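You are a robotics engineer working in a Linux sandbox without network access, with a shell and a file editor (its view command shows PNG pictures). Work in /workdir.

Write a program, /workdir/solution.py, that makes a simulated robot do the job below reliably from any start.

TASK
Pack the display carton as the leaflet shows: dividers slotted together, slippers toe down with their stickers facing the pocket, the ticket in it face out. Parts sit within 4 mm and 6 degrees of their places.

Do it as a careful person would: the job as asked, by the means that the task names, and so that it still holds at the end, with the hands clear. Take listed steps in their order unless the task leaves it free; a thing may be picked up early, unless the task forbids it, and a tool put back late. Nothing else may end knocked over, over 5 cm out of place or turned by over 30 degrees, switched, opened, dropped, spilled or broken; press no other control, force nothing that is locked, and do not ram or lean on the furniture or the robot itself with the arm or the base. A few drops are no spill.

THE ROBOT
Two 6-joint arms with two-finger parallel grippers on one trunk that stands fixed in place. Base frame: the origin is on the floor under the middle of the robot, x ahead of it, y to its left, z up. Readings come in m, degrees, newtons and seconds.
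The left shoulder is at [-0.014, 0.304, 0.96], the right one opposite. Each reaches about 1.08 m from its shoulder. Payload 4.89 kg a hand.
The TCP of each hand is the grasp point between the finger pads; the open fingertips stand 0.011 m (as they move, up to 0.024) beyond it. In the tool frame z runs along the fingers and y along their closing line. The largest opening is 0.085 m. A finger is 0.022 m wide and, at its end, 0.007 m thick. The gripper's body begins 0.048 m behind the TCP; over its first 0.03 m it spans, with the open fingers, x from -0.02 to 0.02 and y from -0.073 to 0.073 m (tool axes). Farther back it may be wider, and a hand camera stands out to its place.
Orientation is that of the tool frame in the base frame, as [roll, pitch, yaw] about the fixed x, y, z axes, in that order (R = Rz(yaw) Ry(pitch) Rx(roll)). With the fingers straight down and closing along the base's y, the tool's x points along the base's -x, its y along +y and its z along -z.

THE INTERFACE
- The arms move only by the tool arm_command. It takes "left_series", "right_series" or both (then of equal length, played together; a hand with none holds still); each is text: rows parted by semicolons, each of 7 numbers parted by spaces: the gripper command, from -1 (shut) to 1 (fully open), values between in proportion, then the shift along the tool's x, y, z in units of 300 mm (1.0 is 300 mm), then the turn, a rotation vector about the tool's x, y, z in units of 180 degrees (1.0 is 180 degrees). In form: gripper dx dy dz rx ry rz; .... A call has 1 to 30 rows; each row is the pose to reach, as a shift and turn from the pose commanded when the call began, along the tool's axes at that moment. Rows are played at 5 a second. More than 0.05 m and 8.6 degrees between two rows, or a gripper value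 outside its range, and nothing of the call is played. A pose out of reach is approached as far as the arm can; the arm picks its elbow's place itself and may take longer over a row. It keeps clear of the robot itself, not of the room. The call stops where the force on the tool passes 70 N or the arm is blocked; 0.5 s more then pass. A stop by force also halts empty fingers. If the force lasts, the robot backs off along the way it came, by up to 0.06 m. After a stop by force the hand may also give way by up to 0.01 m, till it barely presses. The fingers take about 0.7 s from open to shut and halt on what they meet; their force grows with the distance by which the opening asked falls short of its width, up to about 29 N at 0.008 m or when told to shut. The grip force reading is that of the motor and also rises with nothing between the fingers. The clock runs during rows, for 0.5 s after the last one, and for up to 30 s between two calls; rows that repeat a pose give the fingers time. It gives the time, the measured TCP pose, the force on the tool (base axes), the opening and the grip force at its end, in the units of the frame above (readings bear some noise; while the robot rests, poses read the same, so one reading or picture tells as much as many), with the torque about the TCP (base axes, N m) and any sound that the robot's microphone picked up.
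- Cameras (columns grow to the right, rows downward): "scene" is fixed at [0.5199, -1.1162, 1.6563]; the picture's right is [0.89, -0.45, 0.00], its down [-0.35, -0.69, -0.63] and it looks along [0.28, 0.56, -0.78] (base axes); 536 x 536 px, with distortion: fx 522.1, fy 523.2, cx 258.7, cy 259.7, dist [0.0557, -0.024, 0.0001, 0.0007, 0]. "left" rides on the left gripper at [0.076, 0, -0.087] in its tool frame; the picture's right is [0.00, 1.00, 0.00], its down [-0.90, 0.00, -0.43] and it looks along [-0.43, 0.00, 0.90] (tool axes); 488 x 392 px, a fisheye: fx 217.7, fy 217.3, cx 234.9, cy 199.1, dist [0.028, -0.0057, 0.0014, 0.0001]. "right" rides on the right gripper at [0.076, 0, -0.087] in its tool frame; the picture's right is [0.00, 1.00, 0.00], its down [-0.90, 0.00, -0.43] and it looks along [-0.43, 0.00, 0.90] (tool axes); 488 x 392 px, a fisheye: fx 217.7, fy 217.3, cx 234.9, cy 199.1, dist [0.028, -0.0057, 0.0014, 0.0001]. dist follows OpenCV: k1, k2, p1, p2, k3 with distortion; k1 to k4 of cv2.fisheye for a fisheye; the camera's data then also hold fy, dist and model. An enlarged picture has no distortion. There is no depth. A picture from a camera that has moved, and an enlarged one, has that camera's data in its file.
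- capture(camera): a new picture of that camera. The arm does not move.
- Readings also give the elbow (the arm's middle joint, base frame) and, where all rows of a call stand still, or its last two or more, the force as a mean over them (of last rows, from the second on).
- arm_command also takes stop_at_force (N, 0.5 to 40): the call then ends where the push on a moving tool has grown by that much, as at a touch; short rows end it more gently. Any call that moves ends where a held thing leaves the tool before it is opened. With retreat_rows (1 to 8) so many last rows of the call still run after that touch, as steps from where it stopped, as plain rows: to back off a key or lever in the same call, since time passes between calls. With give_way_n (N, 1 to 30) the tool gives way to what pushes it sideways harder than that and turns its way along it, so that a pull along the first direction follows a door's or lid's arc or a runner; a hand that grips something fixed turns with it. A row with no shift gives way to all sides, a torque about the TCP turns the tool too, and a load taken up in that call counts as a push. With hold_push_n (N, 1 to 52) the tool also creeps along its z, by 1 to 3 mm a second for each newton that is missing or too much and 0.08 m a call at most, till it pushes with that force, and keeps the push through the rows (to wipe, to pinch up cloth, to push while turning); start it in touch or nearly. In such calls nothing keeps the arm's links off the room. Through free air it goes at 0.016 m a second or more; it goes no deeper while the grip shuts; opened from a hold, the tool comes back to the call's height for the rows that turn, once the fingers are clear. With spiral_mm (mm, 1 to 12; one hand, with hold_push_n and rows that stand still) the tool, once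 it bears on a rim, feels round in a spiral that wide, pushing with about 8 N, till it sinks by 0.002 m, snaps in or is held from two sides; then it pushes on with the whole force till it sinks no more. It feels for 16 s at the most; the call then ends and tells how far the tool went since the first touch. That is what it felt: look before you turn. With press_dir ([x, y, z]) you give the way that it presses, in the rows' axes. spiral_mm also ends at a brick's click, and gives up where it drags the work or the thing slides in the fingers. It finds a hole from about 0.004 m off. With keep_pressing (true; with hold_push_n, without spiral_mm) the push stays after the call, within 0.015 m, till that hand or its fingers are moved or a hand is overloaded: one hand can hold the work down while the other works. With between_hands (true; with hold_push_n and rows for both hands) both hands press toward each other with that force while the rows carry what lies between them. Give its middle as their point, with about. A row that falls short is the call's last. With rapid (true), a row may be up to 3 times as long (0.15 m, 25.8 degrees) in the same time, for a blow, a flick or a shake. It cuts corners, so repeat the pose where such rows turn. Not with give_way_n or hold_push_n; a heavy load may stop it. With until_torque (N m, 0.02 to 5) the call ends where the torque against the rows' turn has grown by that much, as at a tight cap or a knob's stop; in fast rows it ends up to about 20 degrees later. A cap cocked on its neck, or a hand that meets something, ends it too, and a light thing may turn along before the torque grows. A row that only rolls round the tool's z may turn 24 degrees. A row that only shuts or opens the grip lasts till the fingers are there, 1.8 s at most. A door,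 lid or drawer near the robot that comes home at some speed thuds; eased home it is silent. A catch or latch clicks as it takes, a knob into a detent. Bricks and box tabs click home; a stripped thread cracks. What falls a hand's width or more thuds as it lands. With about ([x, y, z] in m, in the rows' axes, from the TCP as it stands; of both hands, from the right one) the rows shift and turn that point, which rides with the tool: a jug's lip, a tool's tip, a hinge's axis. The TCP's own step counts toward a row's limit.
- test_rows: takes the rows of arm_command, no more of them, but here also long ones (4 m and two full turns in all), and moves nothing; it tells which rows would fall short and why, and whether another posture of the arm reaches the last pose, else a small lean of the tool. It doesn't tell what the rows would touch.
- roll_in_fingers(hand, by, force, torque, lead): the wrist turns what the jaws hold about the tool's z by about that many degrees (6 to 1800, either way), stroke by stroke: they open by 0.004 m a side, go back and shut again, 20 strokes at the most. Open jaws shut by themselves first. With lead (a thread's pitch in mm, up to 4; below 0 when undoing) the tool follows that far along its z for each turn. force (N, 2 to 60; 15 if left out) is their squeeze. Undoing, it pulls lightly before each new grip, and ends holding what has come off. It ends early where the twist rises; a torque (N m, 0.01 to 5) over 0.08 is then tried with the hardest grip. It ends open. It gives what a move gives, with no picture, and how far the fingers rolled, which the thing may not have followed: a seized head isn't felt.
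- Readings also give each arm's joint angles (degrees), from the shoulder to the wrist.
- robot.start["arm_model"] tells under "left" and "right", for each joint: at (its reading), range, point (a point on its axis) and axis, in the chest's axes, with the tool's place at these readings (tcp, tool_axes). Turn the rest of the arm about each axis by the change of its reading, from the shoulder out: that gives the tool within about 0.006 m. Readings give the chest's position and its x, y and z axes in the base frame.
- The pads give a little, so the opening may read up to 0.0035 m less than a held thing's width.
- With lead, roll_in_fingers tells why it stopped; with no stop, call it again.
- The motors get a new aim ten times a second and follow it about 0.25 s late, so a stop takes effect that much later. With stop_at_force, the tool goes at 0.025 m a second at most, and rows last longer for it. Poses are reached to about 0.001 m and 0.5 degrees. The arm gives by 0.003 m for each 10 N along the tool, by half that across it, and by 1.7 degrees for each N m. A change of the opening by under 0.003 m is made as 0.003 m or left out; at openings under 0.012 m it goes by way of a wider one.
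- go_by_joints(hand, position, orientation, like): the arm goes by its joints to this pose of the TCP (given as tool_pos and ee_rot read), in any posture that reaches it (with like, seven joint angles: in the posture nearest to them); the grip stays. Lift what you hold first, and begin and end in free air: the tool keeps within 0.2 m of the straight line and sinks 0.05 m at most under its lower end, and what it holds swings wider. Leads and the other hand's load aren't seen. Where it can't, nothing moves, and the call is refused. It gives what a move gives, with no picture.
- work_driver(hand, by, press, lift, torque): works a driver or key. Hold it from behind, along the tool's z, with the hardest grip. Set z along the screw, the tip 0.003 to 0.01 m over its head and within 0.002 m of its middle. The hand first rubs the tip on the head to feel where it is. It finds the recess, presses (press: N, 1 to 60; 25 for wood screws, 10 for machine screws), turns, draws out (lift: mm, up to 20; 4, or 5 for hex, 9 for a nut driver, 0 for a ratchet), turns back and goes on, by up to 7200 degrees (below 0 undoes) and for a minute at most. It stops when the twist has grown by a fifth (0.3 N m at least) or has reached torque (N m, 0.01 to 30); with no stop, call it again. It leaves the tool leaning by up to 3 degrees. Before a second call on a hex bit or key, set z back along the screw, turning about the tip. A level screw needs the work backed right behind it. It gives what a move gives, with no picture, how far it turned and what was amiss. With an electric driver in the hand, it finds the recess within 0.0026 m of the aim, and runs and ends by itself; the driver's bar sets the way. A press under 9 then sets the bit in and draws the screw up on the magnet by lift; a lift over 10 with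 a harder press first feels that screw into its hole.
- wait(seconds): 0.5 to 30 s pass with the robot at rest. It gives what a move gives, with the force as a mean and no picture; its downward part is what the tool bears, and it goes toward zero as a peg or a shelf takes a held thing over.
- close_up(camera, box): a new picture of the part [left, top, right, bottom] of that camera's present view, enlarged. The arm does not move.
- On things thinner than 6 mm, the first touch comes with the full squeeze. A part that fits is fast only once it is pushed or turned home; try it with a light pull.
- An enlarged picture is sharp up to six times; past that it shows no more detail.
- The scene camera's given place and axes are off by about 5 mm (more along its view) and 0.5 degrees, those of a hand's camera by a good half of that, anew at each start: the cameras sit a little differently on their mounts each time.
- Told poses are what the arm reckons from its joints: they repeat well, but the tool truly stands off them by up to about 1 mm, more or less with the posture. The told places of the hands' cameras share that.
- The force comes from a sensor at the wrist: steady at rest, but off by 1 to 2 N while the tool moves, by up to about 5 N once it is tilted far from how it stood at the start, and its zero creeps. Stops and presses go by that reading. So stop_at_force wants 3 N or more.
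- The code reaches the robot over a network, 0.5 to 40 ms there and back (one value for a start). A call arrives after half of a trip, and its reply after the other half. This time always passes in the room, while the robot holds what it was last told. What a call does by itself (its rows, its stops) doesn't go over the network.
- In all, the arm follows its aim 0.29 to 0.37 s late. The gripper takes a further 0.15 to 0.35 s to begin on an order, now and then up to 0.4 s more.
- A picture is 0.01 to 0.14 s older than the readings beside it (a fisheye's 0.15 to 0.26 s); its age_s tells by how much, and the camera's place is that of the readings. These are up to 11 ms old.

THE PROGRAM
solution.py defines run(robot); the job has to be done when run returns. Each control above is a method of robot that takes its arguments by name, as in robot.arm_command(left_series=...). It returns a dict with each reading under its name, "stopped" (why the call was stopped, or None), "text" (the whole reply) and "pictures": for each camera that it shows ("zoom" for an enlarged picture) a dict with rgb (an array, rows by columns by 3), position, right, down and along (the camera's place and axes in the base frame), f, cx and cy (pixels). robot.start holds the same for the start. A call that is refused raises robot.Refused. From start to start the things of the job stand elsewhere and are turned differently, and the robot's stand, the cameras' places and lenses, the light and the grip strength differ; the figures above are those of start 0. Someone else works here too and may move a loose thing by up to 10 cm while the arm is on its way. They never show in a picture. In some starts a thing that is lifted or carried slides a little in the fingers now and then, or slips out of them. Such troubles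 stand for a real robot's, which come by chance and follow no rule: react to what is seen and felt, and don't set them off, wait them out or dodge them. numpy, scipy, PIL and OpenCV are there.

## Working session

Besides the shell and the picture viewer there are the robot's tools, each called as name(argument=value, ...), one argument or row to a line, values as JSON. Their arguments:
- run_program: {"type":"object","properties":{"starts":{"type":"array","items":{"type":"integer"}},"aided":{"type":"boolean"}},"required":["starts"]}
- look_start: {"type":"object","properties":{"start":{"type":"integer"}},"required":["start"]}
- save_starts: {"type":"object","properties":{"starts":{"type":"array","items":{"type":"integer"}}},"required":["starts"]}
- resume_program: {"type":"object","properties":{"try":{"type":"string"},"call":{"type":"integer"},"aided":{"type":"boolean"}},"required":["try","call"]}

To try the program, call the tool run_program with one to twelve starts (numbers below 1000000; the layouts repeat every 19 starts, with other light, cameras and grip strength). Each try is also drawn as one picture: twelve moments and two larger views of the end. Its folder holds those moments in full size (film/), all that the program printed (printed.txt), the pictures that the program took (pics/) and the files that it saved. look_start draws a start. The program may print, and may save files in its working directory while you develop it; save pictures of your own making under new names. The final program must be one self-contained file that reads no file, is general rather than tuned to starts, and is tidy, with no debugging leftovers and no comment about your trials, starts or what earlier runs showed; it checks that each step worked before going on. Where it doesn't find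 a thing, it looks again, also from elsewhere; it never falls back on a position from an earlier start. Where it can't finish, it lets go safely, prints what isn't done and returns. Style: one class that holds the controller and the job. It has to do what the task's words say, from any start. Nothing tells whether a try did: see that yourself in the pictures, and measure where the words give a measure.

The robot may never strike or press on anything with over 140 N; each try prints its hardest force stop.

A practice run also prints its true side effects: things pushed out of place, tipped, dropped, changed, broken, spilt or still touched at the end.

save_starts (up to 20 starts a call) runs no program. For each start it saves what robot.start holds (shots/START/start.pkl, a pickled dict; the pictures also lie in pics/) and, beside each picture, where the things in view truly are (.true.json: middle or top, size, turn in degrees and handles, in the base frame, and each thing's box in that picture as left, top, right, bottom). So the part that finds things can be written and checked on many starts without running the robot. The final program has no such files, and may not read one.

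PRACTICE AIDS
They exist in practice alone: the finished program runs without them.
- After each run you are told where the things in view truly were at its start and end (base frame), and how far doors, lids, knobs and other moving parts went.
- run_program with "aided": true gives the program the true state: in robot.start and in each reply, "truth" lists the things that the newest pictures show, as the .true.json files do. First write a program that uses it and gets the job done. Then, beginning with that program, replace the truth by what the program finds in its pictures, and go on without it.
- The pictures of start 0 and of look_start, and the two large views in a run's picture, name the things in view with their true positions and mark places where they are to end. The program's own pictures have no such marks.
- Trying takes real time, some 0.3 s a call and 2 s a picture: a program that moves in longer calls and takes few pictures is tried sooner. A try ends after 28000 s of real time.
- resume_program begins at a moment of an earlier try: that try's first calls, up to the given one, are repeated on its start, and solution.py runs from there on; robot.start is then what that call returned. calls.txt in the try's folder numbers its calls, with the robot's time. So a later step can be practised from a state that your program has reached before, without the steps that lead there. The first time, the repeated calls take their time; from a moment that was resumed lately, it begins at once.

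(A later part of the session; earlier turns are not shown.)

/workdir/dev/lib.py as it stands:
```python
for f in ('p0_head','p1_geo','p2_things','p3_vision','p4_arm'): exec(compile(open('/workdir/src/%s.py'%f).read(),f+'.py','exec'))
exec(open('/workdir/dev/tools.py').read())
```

run_program(
  starts=[126,127,128,129,130,131,132,133,134,140,159,178],
  aided=true,
)

```text
start 126: the program ran to its end; ended at 621 s after 315 calls; force stops 0; side effects: none; picture: runs/057_start126/film.png
truly, at the start (base frame, m): display carton middle [0.913, -0.453, 0.782], turned -88.0 degrees; long divider middle [0.738, -0.47, 0.786], turned -90.0 degrees; size ticket middle [0.648, -0.547, 0.789], turned -90.0 degrees; short divider middle [0.693, -0.393, 0.786], turned -90.0 degrees; short divider middle [0.693, -0.547, 0.786], turned -90.0 degrees; short divider middle [0.648, -0.393, 0.786], turned -90.0 degrees; left yellow toddler slipper middle [0.933, -0.046, 0.766], turned 27.0 degrees; right yellow toddler slipper middle [0.712, -0.698, 0.766], turned -82.0 degrees; left pink toddler slipper middle [0.681, -0.828, 0.766], turned 48.0 degrees; right pink toddler slipper middle [0.898, -0.258, 0.766], turned 88.0 degrees; left blue toddler slipper middle [0.903, -0.678, 0.766], turned -64.0 degrees; right blue toddler slipper middle [0.691, -0.262, 0.766], turned 78.0 degrees; left green toddler slipper middle [0.786, -0.116, 0.766], turned -22.0 degrees; right green toddler slipper middle [0.902, -0.866, 0.766], turned -20.0 degrees; hinge pin middle [0.68, 0.11, 0.757], turned -90.0 degrees; cartridge fuse middle [0.675, 0.184, 0.759], turned -90.0 degrees
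truly, at the end (base frame, m): display carton middle [0.914, -0.452, 0.782], turned -88.0 degrees; long divider middle [0.918, -0.452, 0.782], turned -88.0 degrees; size ticket middle [0.852, -0.455, 0.801], turned -88.0 degrees; short divider middle [0.918, -0.451, 0.782], turned 2.0 degrees; short divider middle [0.916, -0.383, 0.782], turned 1.0 degrees; short divider middle [0.921, -0.521, 0.782], turned 2.0 degrees; left yellow toddler slipper middle [0.943, -0.348, 0.82], turned 92.0 degrees; right yellow toddler slipper middle [0.886, -0.348, 0.82], turned 92.0 degrees; left pink toddler slipper middle [0.946, -0.415, 0.82], turned 92.0 degrees; right pink toddler slipper middle [0.888, -0.416, 0.82], turned 91.0 degrees; left blue toddler slipper middle [0.949, -0.486, 0.82], turned 92.0 degrees; right blue toddler slipper middle [0.891, -0.485, 0.82], turned 92.0 degrees; left green toddler slipper middle [0.952, -0.556, 0.82], turned 92.0 degrees; right green toddler slipper middle [0.892, -0.555, 0.82], turned 92.0 degrees; insulating bar middle [0.74, 0.44, 0.765], turned -90.0 degrees
The carton is packed.

start 127: the program ran to its end; ended at 638 s after 318 calls; force stops 0; side effects: none; picture: runs/057_start127/film.png
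truly, at the start (base frame, m): display carton middle [0.878, -0.404, 0.782], turned -103.0 degrees; long divider middle [0.738, -0.42, 0.786], turned -90.0 degrees; size ticket middle [0.648, -0.497, 0.789], turned -90.0 degrees; short divider middle [0.693, -0.343, 0.786], turned -90.0 degrees; short divider middle [0.693, -0.497, 0.786], turned -90.0 degrees; short divider middle [0.648, -0.343, 0.786], turned -90.0 degrees; left yellow toddler slipper middle [1.053, -0.093, 0.766], turned 102.0 degrees; right yellow toddler slipper middle [0.696, -0.629, 0.766], turned -87.0 degrees; left pink toddler slipper middle [0.69, -0.738, 0.766], turned -84.0 degrees; right pink toddler slipper middle [0.9, -0.191, 0.766], turned -91.0 degrees; left blue toddler slipper middle [0.886, -0.628, 0.766], turned -99.0 degrees; right blue toddler slipper middle [0.726, -0.188, 0.766], turned -86.0 degrees; left green toddler slipper middle [0.766, -0.102, 0.766], turned 92.0 degrees; right green toddler slipper middle [0.92, -0.762, 0.766], turned -68.0 degrees; hinge pin middle [0.68, 0.16, 0.757], turned -90.0 degrees; timer knob middle [0.77, 0.12, 0.749], turned -90.0 degrees
truly, at the end (base frame, m): display carton middle [0.88, -0.404, 0.782], turned -103.0 degrees; long divider middle [0.884, -0.405, 0.782], turned -103.0 degrees; size ticket middle [0.819, -0.39, 0.801], turned -103.0 degrees; short divider middle [0.884, -0.405, 0.782], turned -14.0 degrees; short divider middle [0.899, -0.338, 0.782], turned -14.0 degrees; short divider middle [0.868, -0.472, 0.782], turned -13.0 degrees; left yellow toddler slipper middle [0.934, -0.313, 0.82], turned 77.0 degrees; right yellow toddler slipper middle [0.879, -0.297, 0.82], turned 77.0 degrees; left pink toddler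 slipper middle [0.919, -0.381, 0.82], turned 77.0 degrees; right pink toddler slipper middle [0.863, -0.363, 0.819], turned 77.0 degrees; left blue toddler slipper middle [0.904, -0.445, 0.82], turned 77.0 degrees; right blue toddler slipper middle [0.848, -0.431, 0.82], turned 76.0 degrees; left green toddler slipper middle [0.888, -0.514, 0.82], turned 77.0 degrees; right green toddler slipper middle [0.832, -0.498, 0.82], turned 76.0 degrees; insulating bar middle [0.74, 0.49, 0.765], turned -90.0 degrees
The carton is packed.

start 128: the program ran to its end; ended at 570 s after 283 calls; force stops 0; side effects: none; picture: runs/057_start128/film.png
truly, at the start (base frame, m): display carton middle [0.883, -0.429, 0.782], turned -83.0 degrees; long divider middle [0.738, -0.42, 0.786], turned -90.0 degrees; size ticket middle [0.648, -0.497, 0.789], turned -90.0 degrees; short divider middle [0.693, -0.343, 0.786], turned -90.0 degrees; short divider middle [0.693, -0.497, 0.786], turned -90.0 degrees; short divider middle [0.648, -0.343, 0.786], turned -90.0 degrees; left yellow toddler slipper middle [0.859, -0.022, 0.766], turned 12.0 degrees; right yellow toddler slipper middle [0.645, -0.654, 0.766], turned -115.0 degrees; left pink toddler slipper middle [0.703, -0.788, 0.766], turned 68.0 degrees; right pink toddler slipper middle [0.883, -0.214, 0.766], turned -86.0 degrees; left blue toddler slipper middle [0.854, -0.644, 0.766], turned -93.0 degrees; right blue toddler slipper middle [0.697, -0.201, 0.766], turned -90.0 degrees; left green toddler slipper middle [0.681, -0.051, 0.766], turned -175.0 degrees; right green toddler slipper middle [0.935, -0.769, 0.766], turned -117.0 degrees; hinge pin middle [0.679, 0.16, 0.757], turned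 -90.0 degrees
truly, at the end (base frame, m): display carton middle [0.885, -0.429, 0.782], turned -84.0 degrees; long divider middle [0.889, -0.429, 0.782], turned -84.0 degrees; size ticket middle [0.823, -0.436, 0.801], turned -84.0 degrees; short divider middle [0.889, -0.428, 0.782], turned 6.0 degrees; short divider middle [0.882, -0.36, 0.782], turned 6.0 degrees; short divider middle [0.897, -0.497, 0.782], turned 6.0 degrees; left yellow toddler slipper middle [0.906, -0.323, 0.82], turned 96.0 degrees; right yellow toddler slipper middle [0.848, -0.328, 0.82], turned 96.0 degrees; left pink toddler slipper middle [0.914, -0.392, 0.82], turned 96.0 degrees; right pink toddler slipper middle [0.856, -0.395, 0.819], turned 96.0 degrees; left blue toddler slipper middle [0.921, -0.46, 0.82], turned 96.0 degrees; right blue toddler slipper middle [0.863, -0.464, 0.82], turned 96.0 degrees; left green toddler slipper middle [0.929, -0.531, 0.82], turned 96.0 degrees; right green toddler slipper middle [0.87, -0.533, 0.82], turned 95.0 degrees; insulating bar middle [0.74, 0.49, 0.765], turned -90.0 degrees
The carton is packed.

start 129: the program ran to its end; ended at 563 s after 276 calls; force stops 0; side effects: none; picture: runs/057_start129/film.png
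truly, at the start (base frame, m): display carton middle [0.906, -0.431, 0.782], turned -96.0 degrees; long divider middle [0.738, -0.42, 0.786], turned -90.0 degrees; size ticket middle [0.648, -0.497, 0.789], turned -90.0 degrees; short divider middle [0.693, -0.343, 0.786], turned -90.0 degrees; short divider middle [0.693, -0.497, 0.786], turned -90.0 degrees; short divider middle [0.648, -0.343, 0.786], turned -90.0 degrees; left yellow toddler slipper middle [0.905, -0.037, 0.766], turned -90.0 degrees; right yellow toddler slipper middle [0.707, -0.627, 0.766], turned -77.0 degrees; left pink toddler slipper middle [0.669, -0.794, 0.766], turned 62.0 degrees; right pink toddler slipper middle [0.909, -0.212, 0.766], turned -97.0 degrees; left blue toddler slipper middle [0.894, -0.667, 0.766], turned 110.0 degrees; right blue toddler slipper middle [0.694, -0.219, 0.766], turned -86.0 degrees; left green toddler slipper middle [0.719, -0.058, 0.766], turned -110.0 degrees; right green toddler slipper middle [0.886, -0.798, 0.766], turned -102.0 degrees; hinge pin middle [0.679, 0.16, 0.757], turned -90.0 degrees; timer knob middle [0.77, 0.12, 0.749], turned -90.0 degrees
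truly, at the end (base frame, m): display carton middle [0.908, -0.43, 0.782], turned -97.0 degrees; long divider middle [0.912, -0.431, 0.782], turned -97.0 degrees; size ticket middle [0.846, -0.423, 0.801], turned -97.0 degrees; short divider middle [0.913, -0.43, 0.782], turned -7.0 degrees; short divider middle [0.92, -0.362, 0.782], turned -7.0 degrees; short divider middle [0.905, -0.499, 0.782], turned -7.0 degrees; left yellow toddler slipper middle [0.952, -0.333, 0.82], turned 83.0 degrees; right yellow toddler slipper middle [0.895, -0.323, 0.82], turned 83.0 degrees; left pink toddler slipper middle [0.945, -0.399, 0.82], turned 83.0 degrees; right pink toddler slipper middle [0.886, -0.391, 0.82], turned 83.0 degrees; left blue toddler slipper middle [0.937, -0.467, 0.82], turned 83.0 degrees; right blue toddler slipper middle [0.88, -0.46, 0.82], turned 83.0 degrees; left green toddler slipper middle [0.929, -0.539, 0.82], turned 83.0 degrees; right green toddler slipper middle [0.871, -0.528, 0.82], turned 83.0 degrees; insulating bar middle [0.74, 0.49, 0.765], turned -90.0 degrees
The carton is packed.

start 130: the program ran to its end; ended at 543 s after 281 calls; force stops 0; side effects: none; picture: runs/057_start130/film.png
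truly, at the start (base frame, m): display carton middle [0.894, -0.442, 0.782], turned -83.0 degrees; long divider middle [0.738, -0.42, 0.786], turned -90.0 degrees; size ticket middle [0.648, -0.497, 0.789], turned -90.0 degrees; short divider middle [0.693, -0.343, 0.786], turned -90.0 degrees; short divider middle [0.693, -0.497, 0.786], turned -90.0 degrees; short divider middle [0.648, -0.343, 0.786], turned -90.0 degrees; left yellow toddler slipper middle [0.911, 0.031, 0.766], turned -111.0 degrees; right yellow toddler slipper middle [0.696, -0.638, 0.766], turned -87.0 degrees; left pink toddler slipper middle [0.732, -0.779, 0.766], turned 153.0 degrees; right pink toddler slipper middle [0.893, -0.16, 0.766], turned 91.0 degrees; left blue toddler slipper middle [0.911, -0.658, 0.766], turned -83.0 degrees; right blue toddler slipper middle [0.693, -0.184, 0.766], turned -93.0 degrees; left green toddler slipper middle [0.728, -0.053, 0.766], turned -11.0 degrees; right green toddler slipper middle [0.965, -0.774, 0.766], turned -91.0 degrees; hinge pin middle [0.68, 0.16, 0.757], turned -90.0 degrees; cartridge fuse middle [0.675, 0.234, 0.759], turned -90.0 degrees
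truly, at the end (base frame, m): display carton middle [0.896, -0.441, 0.782], turned -83.0 degrees; long divider middle [0.9, -0.441, 0.782], turned -83.0 degrees; size ticket middle [0.834, -0.449, 0.801], turned -83.0 degrees; short divider middle [0.9, -0.44, 0.782], turned 7.0 degrees; short divider middle [0.891, -0.371, 0.782], turned 7.0 degrees; short divider middle [0.909, -0.508, 0.782], turned 7.0 degrees; left yellow toddler slipper middle [0.916, -0.333, 0.82], turned 97.0 degrees; right yellow toddler slipper middle [0.858, -0.34, 0.82], turned 97.0 degrees; left pink toddler slipper middle [0.924, -0.402, 0.82], turned 97.0 degrees; right pink toddler slipper middle [0.866, -0.408, 0.82], turned 97.0 degrees; left blue toddler slipper middle [0.933, -0.47, 0.82], turned 97.0 degrees; right blue toddler slipper middle [0.876, -0.476, 0.82], turned 97.0 degrees; left green toddler slipper middle [0.942, -0.541, 0.82], turned 97.0 degrees; right green toddler slipper middle [0.884, -0.545, 0.82], turned 97.0 degrees; insulating bar middle [0.74, 0.49, 0.765], turned -90.0 degrees
The carton is packed.

start 131: the program ran to its end; ended at 598 s after 290 calls; force stops 0; side effects: none; picture: runs/057_start131/film.png
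truly, at the start (base frame, m): display carton middle [0.863, -0.386, 0.782], turned -98.0 degrees; long divider middle [0.738, -0.37, 0.786], turned -90.0 degrees; size ticket middle [0.648, -0.447, 0.789], turned -90.0 degrees; short divider middle [0.693, -0.293, 0.786], turned -90.0 degrees; short divider middle [0.693, -0.447, 0.786], turned -90.0 degrees; short divider middle [0.648, -0.293, 0.786], turned -90.0 degrees; left yellow toddler slipper middle [1.005, -0.02, 0.766], turned 132.0 degrees; right yellow toddler slipper middle [0.712, -0.61, 0.766], turned -100.0 degrees; left pink toddler slipper middle [0.723, -0.747, 0.766], turned -48.0 degrees; right pink toddler slipper middle [0.901, -0.155, 0.766], turned -91.0 degrees; left blue toddler slipper middle [0.904, -0.598, 0.766], turned -91.0 degrees; right blue toddler slipper middle [0.693, -0.166, 0.766], turned -97.0 degrees; left green toddler slipper middle [0.745, 0.035, 0.766], turned 158.0 degrees; right green toddler slipper middle [0.982, -0.72, 0.766], turned -50.0 degrees; hinge pin middle [0.68, 0.21, 0.757], turned -90.0 degrees; timer knob middle [0.77, 0.17, 0.749], turned -90.0 degrees
truly, at the end (base frame, m): display carton middle [0.865, -0.386, 0.782], turned -98.0 degrees; long divider middle [0.869, -0.387, 0.782], turned -98.0 degrees; size ticket middle [0.804, -0.377, 0.801], turned -99.0 degrees; short divider middle [0.869, -0.387, 0.782], turned -9.0 degrees; short divider middle [0.879, -0.319, 0.782], turned -9.0 degrees; short divider middle [0.859, -0.455, 0.782], turned -9.0 degrees; left yellow toddler slipper middle [0.913, -0.29, 0.82], turned 82.0 degrees; right yellow toddler slipper middle [0.854, -0.279, 0.82], turned 82.0 degrees; left pink toddler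 slipper middle [0.903, -0.359, 0.82], turned 82.0 degrees; right pink toddler slipper middle [0.844, -0.346, 0.82], turned 81.0 degrees; left blue toddler slipper middle [0.892, -0.427, 0.82], turned 82.0 degrees; right blue toddler slipper middle [0.834, -0.416, 0.82], turned 81.0 degrees; left green toddler slipper middle [0.882, -0.496, 0.819], turned 82.0 degrees; right green toddler slipper middle [0.824, -0.484, 0.82], turned 81.0 degrees; insulating bar middle [0.74, 0.54, 0.765], turned -90.0 degrees
The carton is packed.

start 132: the program ran to its end; ended at 623 s after 318 calls; force stops 0; side effects: none; picture: runs/057_start132/film.png
truly, at the start (base frame, m): display carton middle [0.894, -0.44, 0.782], turned -91.0 degrees; long divider middle [0.738, -0.47, 0.786], turned -90.0 degrees; size ticket middle [0.648, -0.547, 0.789], turned -90.0 degrees; short divider middle [0.693, -0.393, 0.786], turned -90.0 degrees; short divider middle [0.693, -0.547, 0.786], turned -90.0 degrees; short divider middle [0.648, -0.393, 0.786], turned -90.0 degrees; left yellow toddler slipper middle [0.962, -0.091, 0.766], turned 74.0 degrees; right yellow toddler slipper middle [0.723, -0.695, 0.766], turned -93.0 degrees; left pink toddler slipper middle [0.634, -0.832, 0.766], turned -130.0 degrees; right pink toddler slipper middle [0.884, -0.216, 0.766], turned -107.0 degrees; left blue toddler slipper middle [0.952, -0.73, 0.766], turned -114.0 degrees; right blue toddler slipper middle [0.707, -0.26, 0.766], turned -81.0 degrees; left green toddler slipper middle [0.704, -0.114, 0.766], turned 15.0 degrees; right green toddler slipper middle [0.8, -0.826, 0.766], turned 178.0 degrees; hinge pin middle [0.68, 0.11, 0.757], turned -90.0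 degrees; cartridge fuse middle [0.675, 0.184, 0.759], turned -90.0 degrees
truly, at the end (base frame, m): display carton middle [0.9, -0.441, 0.782], turned -91.0 degrees; long divider middle [0.904, -0.441, 0.782], turned -91.0 degrees; size ticket middle [0.837, -0.439, 0.801], turned -92.0 degrees; short divider middle [0.904, -0.44, 0.782], turned -1.0 degrees; short divider middle [0.906, -0.372, 0.782], turned -2.0 degrees; short divider middle [0.903, -0.51, 0.782], turned -2.0 degrees; left yellow toddler slipper middle [0.935, -0.339, 0.82], turned 88.0 degrees; right yellow toddler slipper middle [0.877, -0.336, 0.82], turned 89.0 degrees; left pink toddler slipper middle [0.934, -0.408, 0.82], turned 89.0 degrees; right pink toddler slipper middle [0.875, -0.404, 0.82], turned 88.0 degrees; left blue toddler slipper middle [0.932, -0.479, 0.82], turned 88.0 degrees; right blue toddler slipper middle [0.874, -0.473, 0.82], turned 88.0 degrees; left green toddler slipper middle [0.93, -0.547, 0.82], turned 89.0 degrees; right green toddler slipper middle [0.872, -0.543, 0.82], turned 88.0 degrees; insulating bar middle [0.74, 0.44, 0.765], turned -90.0 degrees
The carton is packed.

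start 133: the program ran to its end; ended at 688 s after 350 calls; force stops 0; side effects: none; picture: runs/057_start133/film.png
truly, at the start (base frame, m): display carton middle [0.912, -0.486, 0.782], turned -76.0 degrees; long divider middle [0.738, -0.47, 0.786], turned -90.0 degrees; size ticket middle [0.648, -0.547, 0.789], turned -90.0 degrees; short divider middle [0.693, -0.393, 0.786], turned -90.0 degrees; short divider middle [0.693, -0.547, 0.786], turned -90.0 degrees; short divider middle [0.648, -0.393, 0.786], turned -90.0 degrees; left yellow toddler slipper middle [0.995, -0.104, 0.766], turned 106.0 degrees; right yellow toddler slipper middle [0.711, -0.688, 0.766], turned -86.0 degrees; left pink toddler slipper middle [0.696, -0.821, 0.766], turned -77.0 degrees; right pink toddler slipper middle [0.9, -0.258, 0.766], turned 71.0 degrees; left blue toddler slipper middle [0.899, -0.699, 0.766], turned -93.0 degrees; right blue toddler slipper middle [0.724, -0.268, 0.766], turned -91.0 degrees; left green toddler slipper middle [0.724, -0.132, 0.766], turned 70.0 degrees; right green toddler slipper middle [0.911, -0.831, 0.766], turned -58.0 degrees; hinge pin middle [0.679, 0.11, 0.757], turned -90.0 degrees; cartridge fuse middle [0.675, 0.184, 0.759], turned -90.0 degrees
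truly, at the end (base frame, m): display carton middle [0.914, -0.487, 0.782], turned -76.0 degrees; long divider middle [0.918, -0.486, 0.782], turned -76.0 degrees; size ticket middle [0.853, -0.502, 0.801], turned -76.0 degrees; short divider middle [0.917, -0.486, 0.782], turned 13.0 degrees; short divider middle [0.9, -0.419, 0.782], turned 13.0 degrees; short divider middle [0.934, -0.554, 0.782], turned 14.0 degrees; left yellow toddler slipper middle [0.922, -0.38, 0.82], turned 104.0 degrees; right yellow toddler slipper middle [0.863, -0.392, 0.82], turned 104.0 degrees; left pink toddler slipper middle [0.938, -0.447, 0.82], turned 104.0 degrees; right pink toddler slipper middle [0.88, -0.458, 0.82], turned 103.0 degrees; left blue toddler slipper middle [0.956, -0.514, 0.82], turned 104.0 degrees; right blue toddler slipper middle [0.898, -0.525, 0.82], turned 103.0 degrees; left green toddler slipper middle [0.971, -0.582, 0.819], turned 104.0 degrees; right green toddler slipper middle [0.915, -0.594, 0.82], turned 104.0 degrees; insulating bar middle [0.74, 0.44, 0.765], turned -90.0 degrees
The carton is packed.

start 134: the program ran to its end; ended at 662 s after 335 calls; force stops 0; side effects: none; picture: runs/057_start134/film.png
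truly, at the start (base frame, m): display carton middle [0.899, -0.427, 0.782], turned -79.0 degrees; long divider middle [0.738, -0.42, 0.786], turned -90.0 degrees; size ticket middle [0.648, -0.497, 0.789], turned -90.0 degrees; short divider middle [0.693, -0.343, 0.786], turned -90.0 degrees; short divider middle [0.693, -0.497, 0.786], turned -90.0 degrees; short divider middle [0.648, -0.343, 0.786], turned -90.0 degrees; left yellow toddler slipper middle [1.015, -0.041, 0.766], turned -149.0 degrees; right yellow toddler slipper middle [0.708, -0.653, 0.766], turned -91.0 degrees; left pink toddler slipper middle [0.783, -0.775, 0.766], turned -133.0 degrees; right pink toddler slipper middle [0.922, -0.199, 0.766], turned -91.0 degrees; left blue toddler slipper middle [0.882, -0.636, 0.766], turned -93.0 degrees; right blue toddler slipper middle [0.708, -0.173, 0.766], turned 45.0 degrees; left green toddler slipper middle [0.755, 0.023, 0.766], turned -61.0 degrees; right green toddler slipper middle [0.998, -0.751, 0.766], turned 89.0 degrees; hinge pin middle [0.679, 0.16, 0.757], turned -90.0 degrees; cartridge fuse middle [0.675, 0.234, 0.759], turned -90.0 degrees
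truly, at the end (base frame, m): display carton middle [0.903, -0.425, 0.782], turned -78.0 degrees; long divider middle [0.907, -0.424, 0.782], turned -78.0 degrees; size ticket middle [0.842, -0.436, 0.801], turned -78.0 degrees; short divider middle [0.906, -0.423, 0.782], turned 11.0 degrees; short divider middle [0.893, -0.356, 0.782], turned 11.0 degrees; short divider middle [0.921, -0.49, 0.782], turned 12.0 degrees; left yellow toddler slipper middle [0.914, -0.318, 0.82], turned 103.0 degrees; right yellow toddler slipper middle [0.858, -0.327, 0.82], turned 102.0 degrees; left pink toddler slipper middle [0.928, -0.384, 0.82], turned 101.0 degrees; right pink toddler slipper middle [0.871, -0.394, 0.82], turned 102.0 degrees; left blue toddler slipper middle [0.942, -0.451, 0.82], turned 101.0 degrees; right blue toddler slipper middle [0.885, -0.461, 0.82], turned 101.0 degrees; left green toddler slipper middle [0.956, -0.521, 0.82], turned 102.0 degrees; right green toddler slipper middle [0.899, -0.529, 0.82], turned 101.0 degrees; insulating bar middle [0.74, 0.49, 0.765], turned -90.0 degrees
The carton is packed.

start 140: the program ran to its end; ended at 644 s after 322 calls; force stops 0; side effects: none; picture: runs/057_start140/film.png
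truly, at the start (base frame, m): display carton middle [0.906, -0.43, 0.782], turned -95.0 degrees; long divider middle [0.738, -0.42, 0.786], turned -90.0 degrees; size ticket middle [0.648, -0.497, 0.789], turned -90.0 degrees; short divider middle [0.693, -0.343, 0.786], turned -90.0 degrees; short divider middle [0.693, -0.497, 0.786], turned -90.0 degrees; short divider middle [0.648, -0.343, 0.786], turned -90.0 degrees; left yellow toddler slipper middle [0.966, -0.099, 0.766], turned 94.0 degrees; right yellow toddler slipper middle [0.71, -0.635, 0.766], turned -90.0 degrees; left pink toddler slipper middle [0.741, -0.778, 0.766], turned 56.0 degrees; right pink toddler slipper middle [0.91, -0.223, 0.766], turned -99.0 degrees; left blue toddler slipper middle [0.884, -0.642, 0.766], turned -85.0 degrees; right blue toddler slipper middle [0.716, -0.154, 0.766], turned -116.0 degrees; left green toddler slipper middle [0.728, 0.01, 0.766], turned 163.0 degrees; right green toddler slipper middle [1.063, -0.788, 0.766], turned -159.0 degrees; hinge pin middle [0.679, 0.16, 0.757], turned -90.0 degrees; cartridge fuse middle [0.675, 0.234, 0.759], turned -90.0 degrees
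truly, at the end (base frame, m): display carton middle [0.909, -0.428, 0.782], turned -95.0 degrees; long divider middle [0.913, -0.429, 0.782], turned -95.0 degrees; size ticket middle [0.847, -0.423, 0.801], turned -95.0 degrees; short divider middle [0.913, -0.429, 0.782], turned -6.0 degrees; short divider middle [0.919, -0.36, 0.782], turned -6.0 degrees; short divider middle [0.907, -0.497, 0.782], turned -5.0 degrees; left yellow toddler slipper middle [0.952, -0.33, 0.82], turned 85.0 degrees; right yellow toddler slipper middle [0.893, -0.321, 0.82], turned 84.0 degrees; left pink toddler slipper middle [0.944, -0.398, 0.82], turned 85.0 degrees; right pink toddler slipper middle [0.888, -0.389, 0.819], turned 84.0 degrees; left blue toddler slipper middle [0.938, -0.465, 0.82], turned 85.0 degrees; right blue toddler slipper middle [0.881, -0.458, 0.819], turned 84.0 degrees; left green toddler slipper middle [0.932, -0.536, 0.82], turned 85.0 degrees; right green toddler slipper middle [0.874, -0.527, 0.82], turned 84.0 degrees; insulating bar middle [0.74, 0.49, 0.765], turned -90.0 degrees
The carton is packed.

start 159: the program ran to its end; ended at 708 s after 369 calls; force stops 0; side effects: none; picture: runs/057_start159/film.png
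truly, at the start (base frame, m): display carton middle [0.905, -0.43, 0.782], turned -95.0 degrees; long divider middle [0.738, -0.42, 0.786], turned -90.0 degrees; size ticket middle [0.648, -0.497, 0.789], turned -90.0 degrees; short divider middle [0.693, -0.343, 0.786], turned -90.0 degrees; short divider middle [0.693, -0.497, 0.786], turned -90.0 degrees; short divider middle [0.648, -0.343, 0.786], turned -90.0 degrees; left yellow toddler slipper middle [0.966, -0.099, 0.766], turned 94.0 degrees; right yellow toddler slipper middle [0.71, -0.636, 0.766], turned -90.0 degrees; left pink toddler slipper middle [0.741, -0.779, 0.766], turned 56.0 degrees; right pink toddler slipper middle [0.91, -0.223, 0.766], turned -99.0 degrees; left blue toddler slipper middle [0.883, -0.642, 0.766], turned -85.0 degrees; right blue toddler slipper middle [0.716, -0.154, 0.766], turned -116.0 degrees; left green toddler slipper middle [0.728, 0.009, 0.766], turned 163.0 degrees; right green toddler slipper middle [1.062, -0.788, 0.766], turned -159.0 degrees; hinge pin middle [0.68, 0.16, 0.757], turned -90.0 degrees; cartridge fuse middle [0.675, 0.234, 0.759], turned -90.0 degrees
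truly, at the end (base frame, m): display carton middle [0.908, -0.432, 0.782], turned -96.0 degrees; long divider middle [0.912, -0.432, 0.782], turned -96.0 degrees; size ticket middle [0.845, -0.424, 0.801], turned -96.0 degrees; short divider middle [0.912, -0.432, 0.782], turned -7.0 degrees; short divider middle [0.919, -0.363, 0.782], turned -6.0 degrees; short divider middle [0.904, -0.501, 0.782], turned -7.0 degrees; left yellow toddler slipper middle [0.951, -0.333, 0.82], turned 84.0 degrees; right yellow toddler slipper middle [0.893, -0.325, 0.82], turned 84.0 degrees; left pink toddler slipper middle [0.945, -0.403, 0.82], turned 84.0 degrees; right pink toddler slipper middle [0.887, -0.394, 0.82], turned 84.0 degrees; left blue toddler slipper middle [0.937, -0.472, 0.82], turned 83.0 degrees; right blue toddler slipper middle [0.88, -0.462, 0.82], turned 84.0 degrees; left green toddler slipper middle [0.929, -0.541, 0.819], turned 84.0 degrees; right green toddler slipper middle [0.872, -0.53, 0.819], turned 83.0 degrees; insulating bar middle [0.74, 0.49, 0.765], turned -90.0 degrees
The carton is packed.

start 178: the program ran to its end; ended at 584 s after 302 calls; force stops 0; side effects: none; picture: runs/057_start178/film.png
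truly, at the start (base frame, m): display carton middle [0.906, -0.43, 0.782], turned -95.0 degrees; long divider middle [0.738, -0.42, 0.786], turned -90.0 degrees; size ticket middle [0.648, -0.497, 0.789], turned -90.0 degrees; short divider middle [0.693, -0.343, 0.786], turned -90.0 degrees; short divider middle [0.693, -0.497, 0.786], turned -90.0 degrees; short divider middle [0.648, -0.343, 0.786], turned -90.0 degrees; left yellow toddler slipper middle [0.966, -0.099, 0.766], turned 94.0 degrees; right yellow toddler slipper middle [0.71, -0.635, 0.766], turned -90.0 degrees; left pink toddler slipper middle [0.741, -0.778, 0.766], turned 56.0 degrees; right pink toddler slipper middle [0.91, -0.223, 0.766], turned -99.0 degrees; left blue toddler slipper middle [0.884, -0.642, 0.766], turned -85.0 degrees; right blue toddler slipper middle [0.716, -0.154, 0.766], turned -116.0 degrees; left green toddler slipper middle [0.728, 0.01, 0.766], turned 163.0 degrees; right green toddler slipper middle [1.063, -0.788, 0.766], turned -159.0 degrees; hinge pin middle [0.679, 0.16, 0.757], turned -90.0 degrees
truly, at the end (base frame, m): display carton middle [0.908, -0.43, 0.782], turned -96.0 degrees; long divider middle [0.911, -0.43, 0.782], turned -95.0 degrees; size ticket middle [0.845, -0.423, 0.801], turned -95.0 degrees; short divider middle [0.912, -0.43, 0.782], turned -6.0 degrees; short divider middle [0.918, -0.361, 0.782], turned -6.0 degrees; short divider middle [0.905, -0.499, 0.782], turned -6.0 degrees; left yellow toddler slipper middle [0.949, -0.329, 0.82], turned 84.0 degrees; right yellow toddler slipper middle [0.892, -0.323, 0.82], turned 84.0 degrees; left pink toddler slipper middle [0.944, -0.4, 0.82], turned 84.0 degrees; right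 pink toddler slipper middle [0.886, -0.391, 0.82], turned 84.0 degrees; left blue toddler slipper middle [0.936, -0.47, 0.819], turned 85.0 degrees; right blue toddler slipper middle [0.878, -0.459, 0.82], turned 84.0 degrees; left green toddler slipper middle [0.929, -0.537, 0.82], turned 84.0 degrees; right green toddler slipper middle [0.872, -0.529, 0.82], turned 84.0 degrees; insulating bar middle [0.74, 0.49, 0.765], turned -90.0 degrees
The carton is packed.
```

```bash
cd /workdir && cp -r src dev/src_057 && python3 dev/fin.py 057 | cut -c1-170; grep -H "SETBACK\|SOUND\|STOP\|set_straight\|EXC" runs/057*/out.txt | sed 's/runs.057_start//; s/.out.txt//' | cut -c1-150
```

```text
l g true [ 2.1 -0.4] [0.5 0.7] err [ 0.1 -0. ] [0.4 0.6] rot [-0.3 -1.   0.1] [0.2 0.7 0.2]
l b true [ 0.8 -0.1] [1.5 0.7] err [0.  0.2] [0.5 0.5] rot [-0.4 -2.4  0. ] [0.3 1.7 0.3]
l p true [0.9 0.1] [1.3 0.5] err [-0.1  0. ] [0.5 0.4] rot [-0.4 -2.4  0.2] [0.3 1.3 0.5]
l y true [ 1.  -0.2] [1.  0.9] err [-0.  0.] [0.6 0.6] rot [-0.5 -2.5  0.1] [0.2 0.9 0.5]
r y true [-1.2 -0.4] [0.3 0.7] err [ 0.3 -0.1] [0.4 0.5] rot [-0.3  1.4 -0.1] [0.2 0.5 0.2]
r p true [-2.  -0.5] [0.5 0.7] err [ 0.3 -0. ] [0.4 0.3] rot [-0.1  1.2 -0.1] [0.1 0.7 0.4]
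r b true [-1.8 -0.2] [0.6 0.8] err [0.5 0.1] [0.6 0.4] rot [-0.4  1.4 -0. ] [0.3 0.8 0.2]
r g true [-1.4 -0.7] [0.7 0.6] err [0.5 0.4] [0.5 0.5] rot [-0.4  2.  -0.1] [0.4 1.  0.3]

[1.8 2.3 2.6 2.9 3.2 3.2] 96
126:  558 c279 set_straight ('left', 'blue')
127:  333 c160 SETBACK in approach_slipper ('left', 'yellow') it is not where it was
127:  397 c195 SETBACK in approach_slipper ('right', 'yellow') it is not where it was
130:  159 c79 SETBACK in approach_slipper ('left', 'green') it is not where it was
132:  239 c121 STOP row 7 (right hand): the held thing left the tool; the comma [1.1, -0.3, 0.5] 0.0104
132:  239 c121 SOUND ['heard: thud']
132:  242 c121 SETBACK in line_up ('left', 'blue') the arm did not arrive (stopped in row 7 (right hand): the held thing left the tool; the commanded 
132:  560 c284 set_straight ('left', 'green')
133:  246 c121 SETBACK in close_on ('left', 'pink') the fingers did not get hold of it
133:  579 c288 set_straight ('left', 'yellow')
133:  604 c300 set_straight ('left', 'pink')
133:  627 c316 set_straight ('left', 'blue')
134:  170 c86 STOP row 7 (right hand): the held thing left the tool; the comma [0.6, 0.4, -0.3] 0.0
134:  173 c86 SETBACK in line_up ('left', 'green') the arm did not arrive (stopped in row 7 (right hand): the held thing left the tool; the commanded 
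134:  426 c213 STOP row 5 (right hand): the held thing left the tool; the comma [0.2, 0.1, 0.0] 0.0184
134:  429 c214 SETBACK in put_in ('right', 'pink') it did not come up
140:  456 c221 SETBACK in close_on ('right', 'blue') the fingers did not get hold of it
140:  585 c288 set_straight ('left', 'yellow')
159:  549 c275 set_straight ('left', 'blue')
159:  573 c287 set_straight ('left', 'pink')
159:  597 c303 set_straight ('right', 'blue')
159:  623 c319 set_straight ('left', 'pink')
159:  650 c335 set_straight ('right', 'pink')
```

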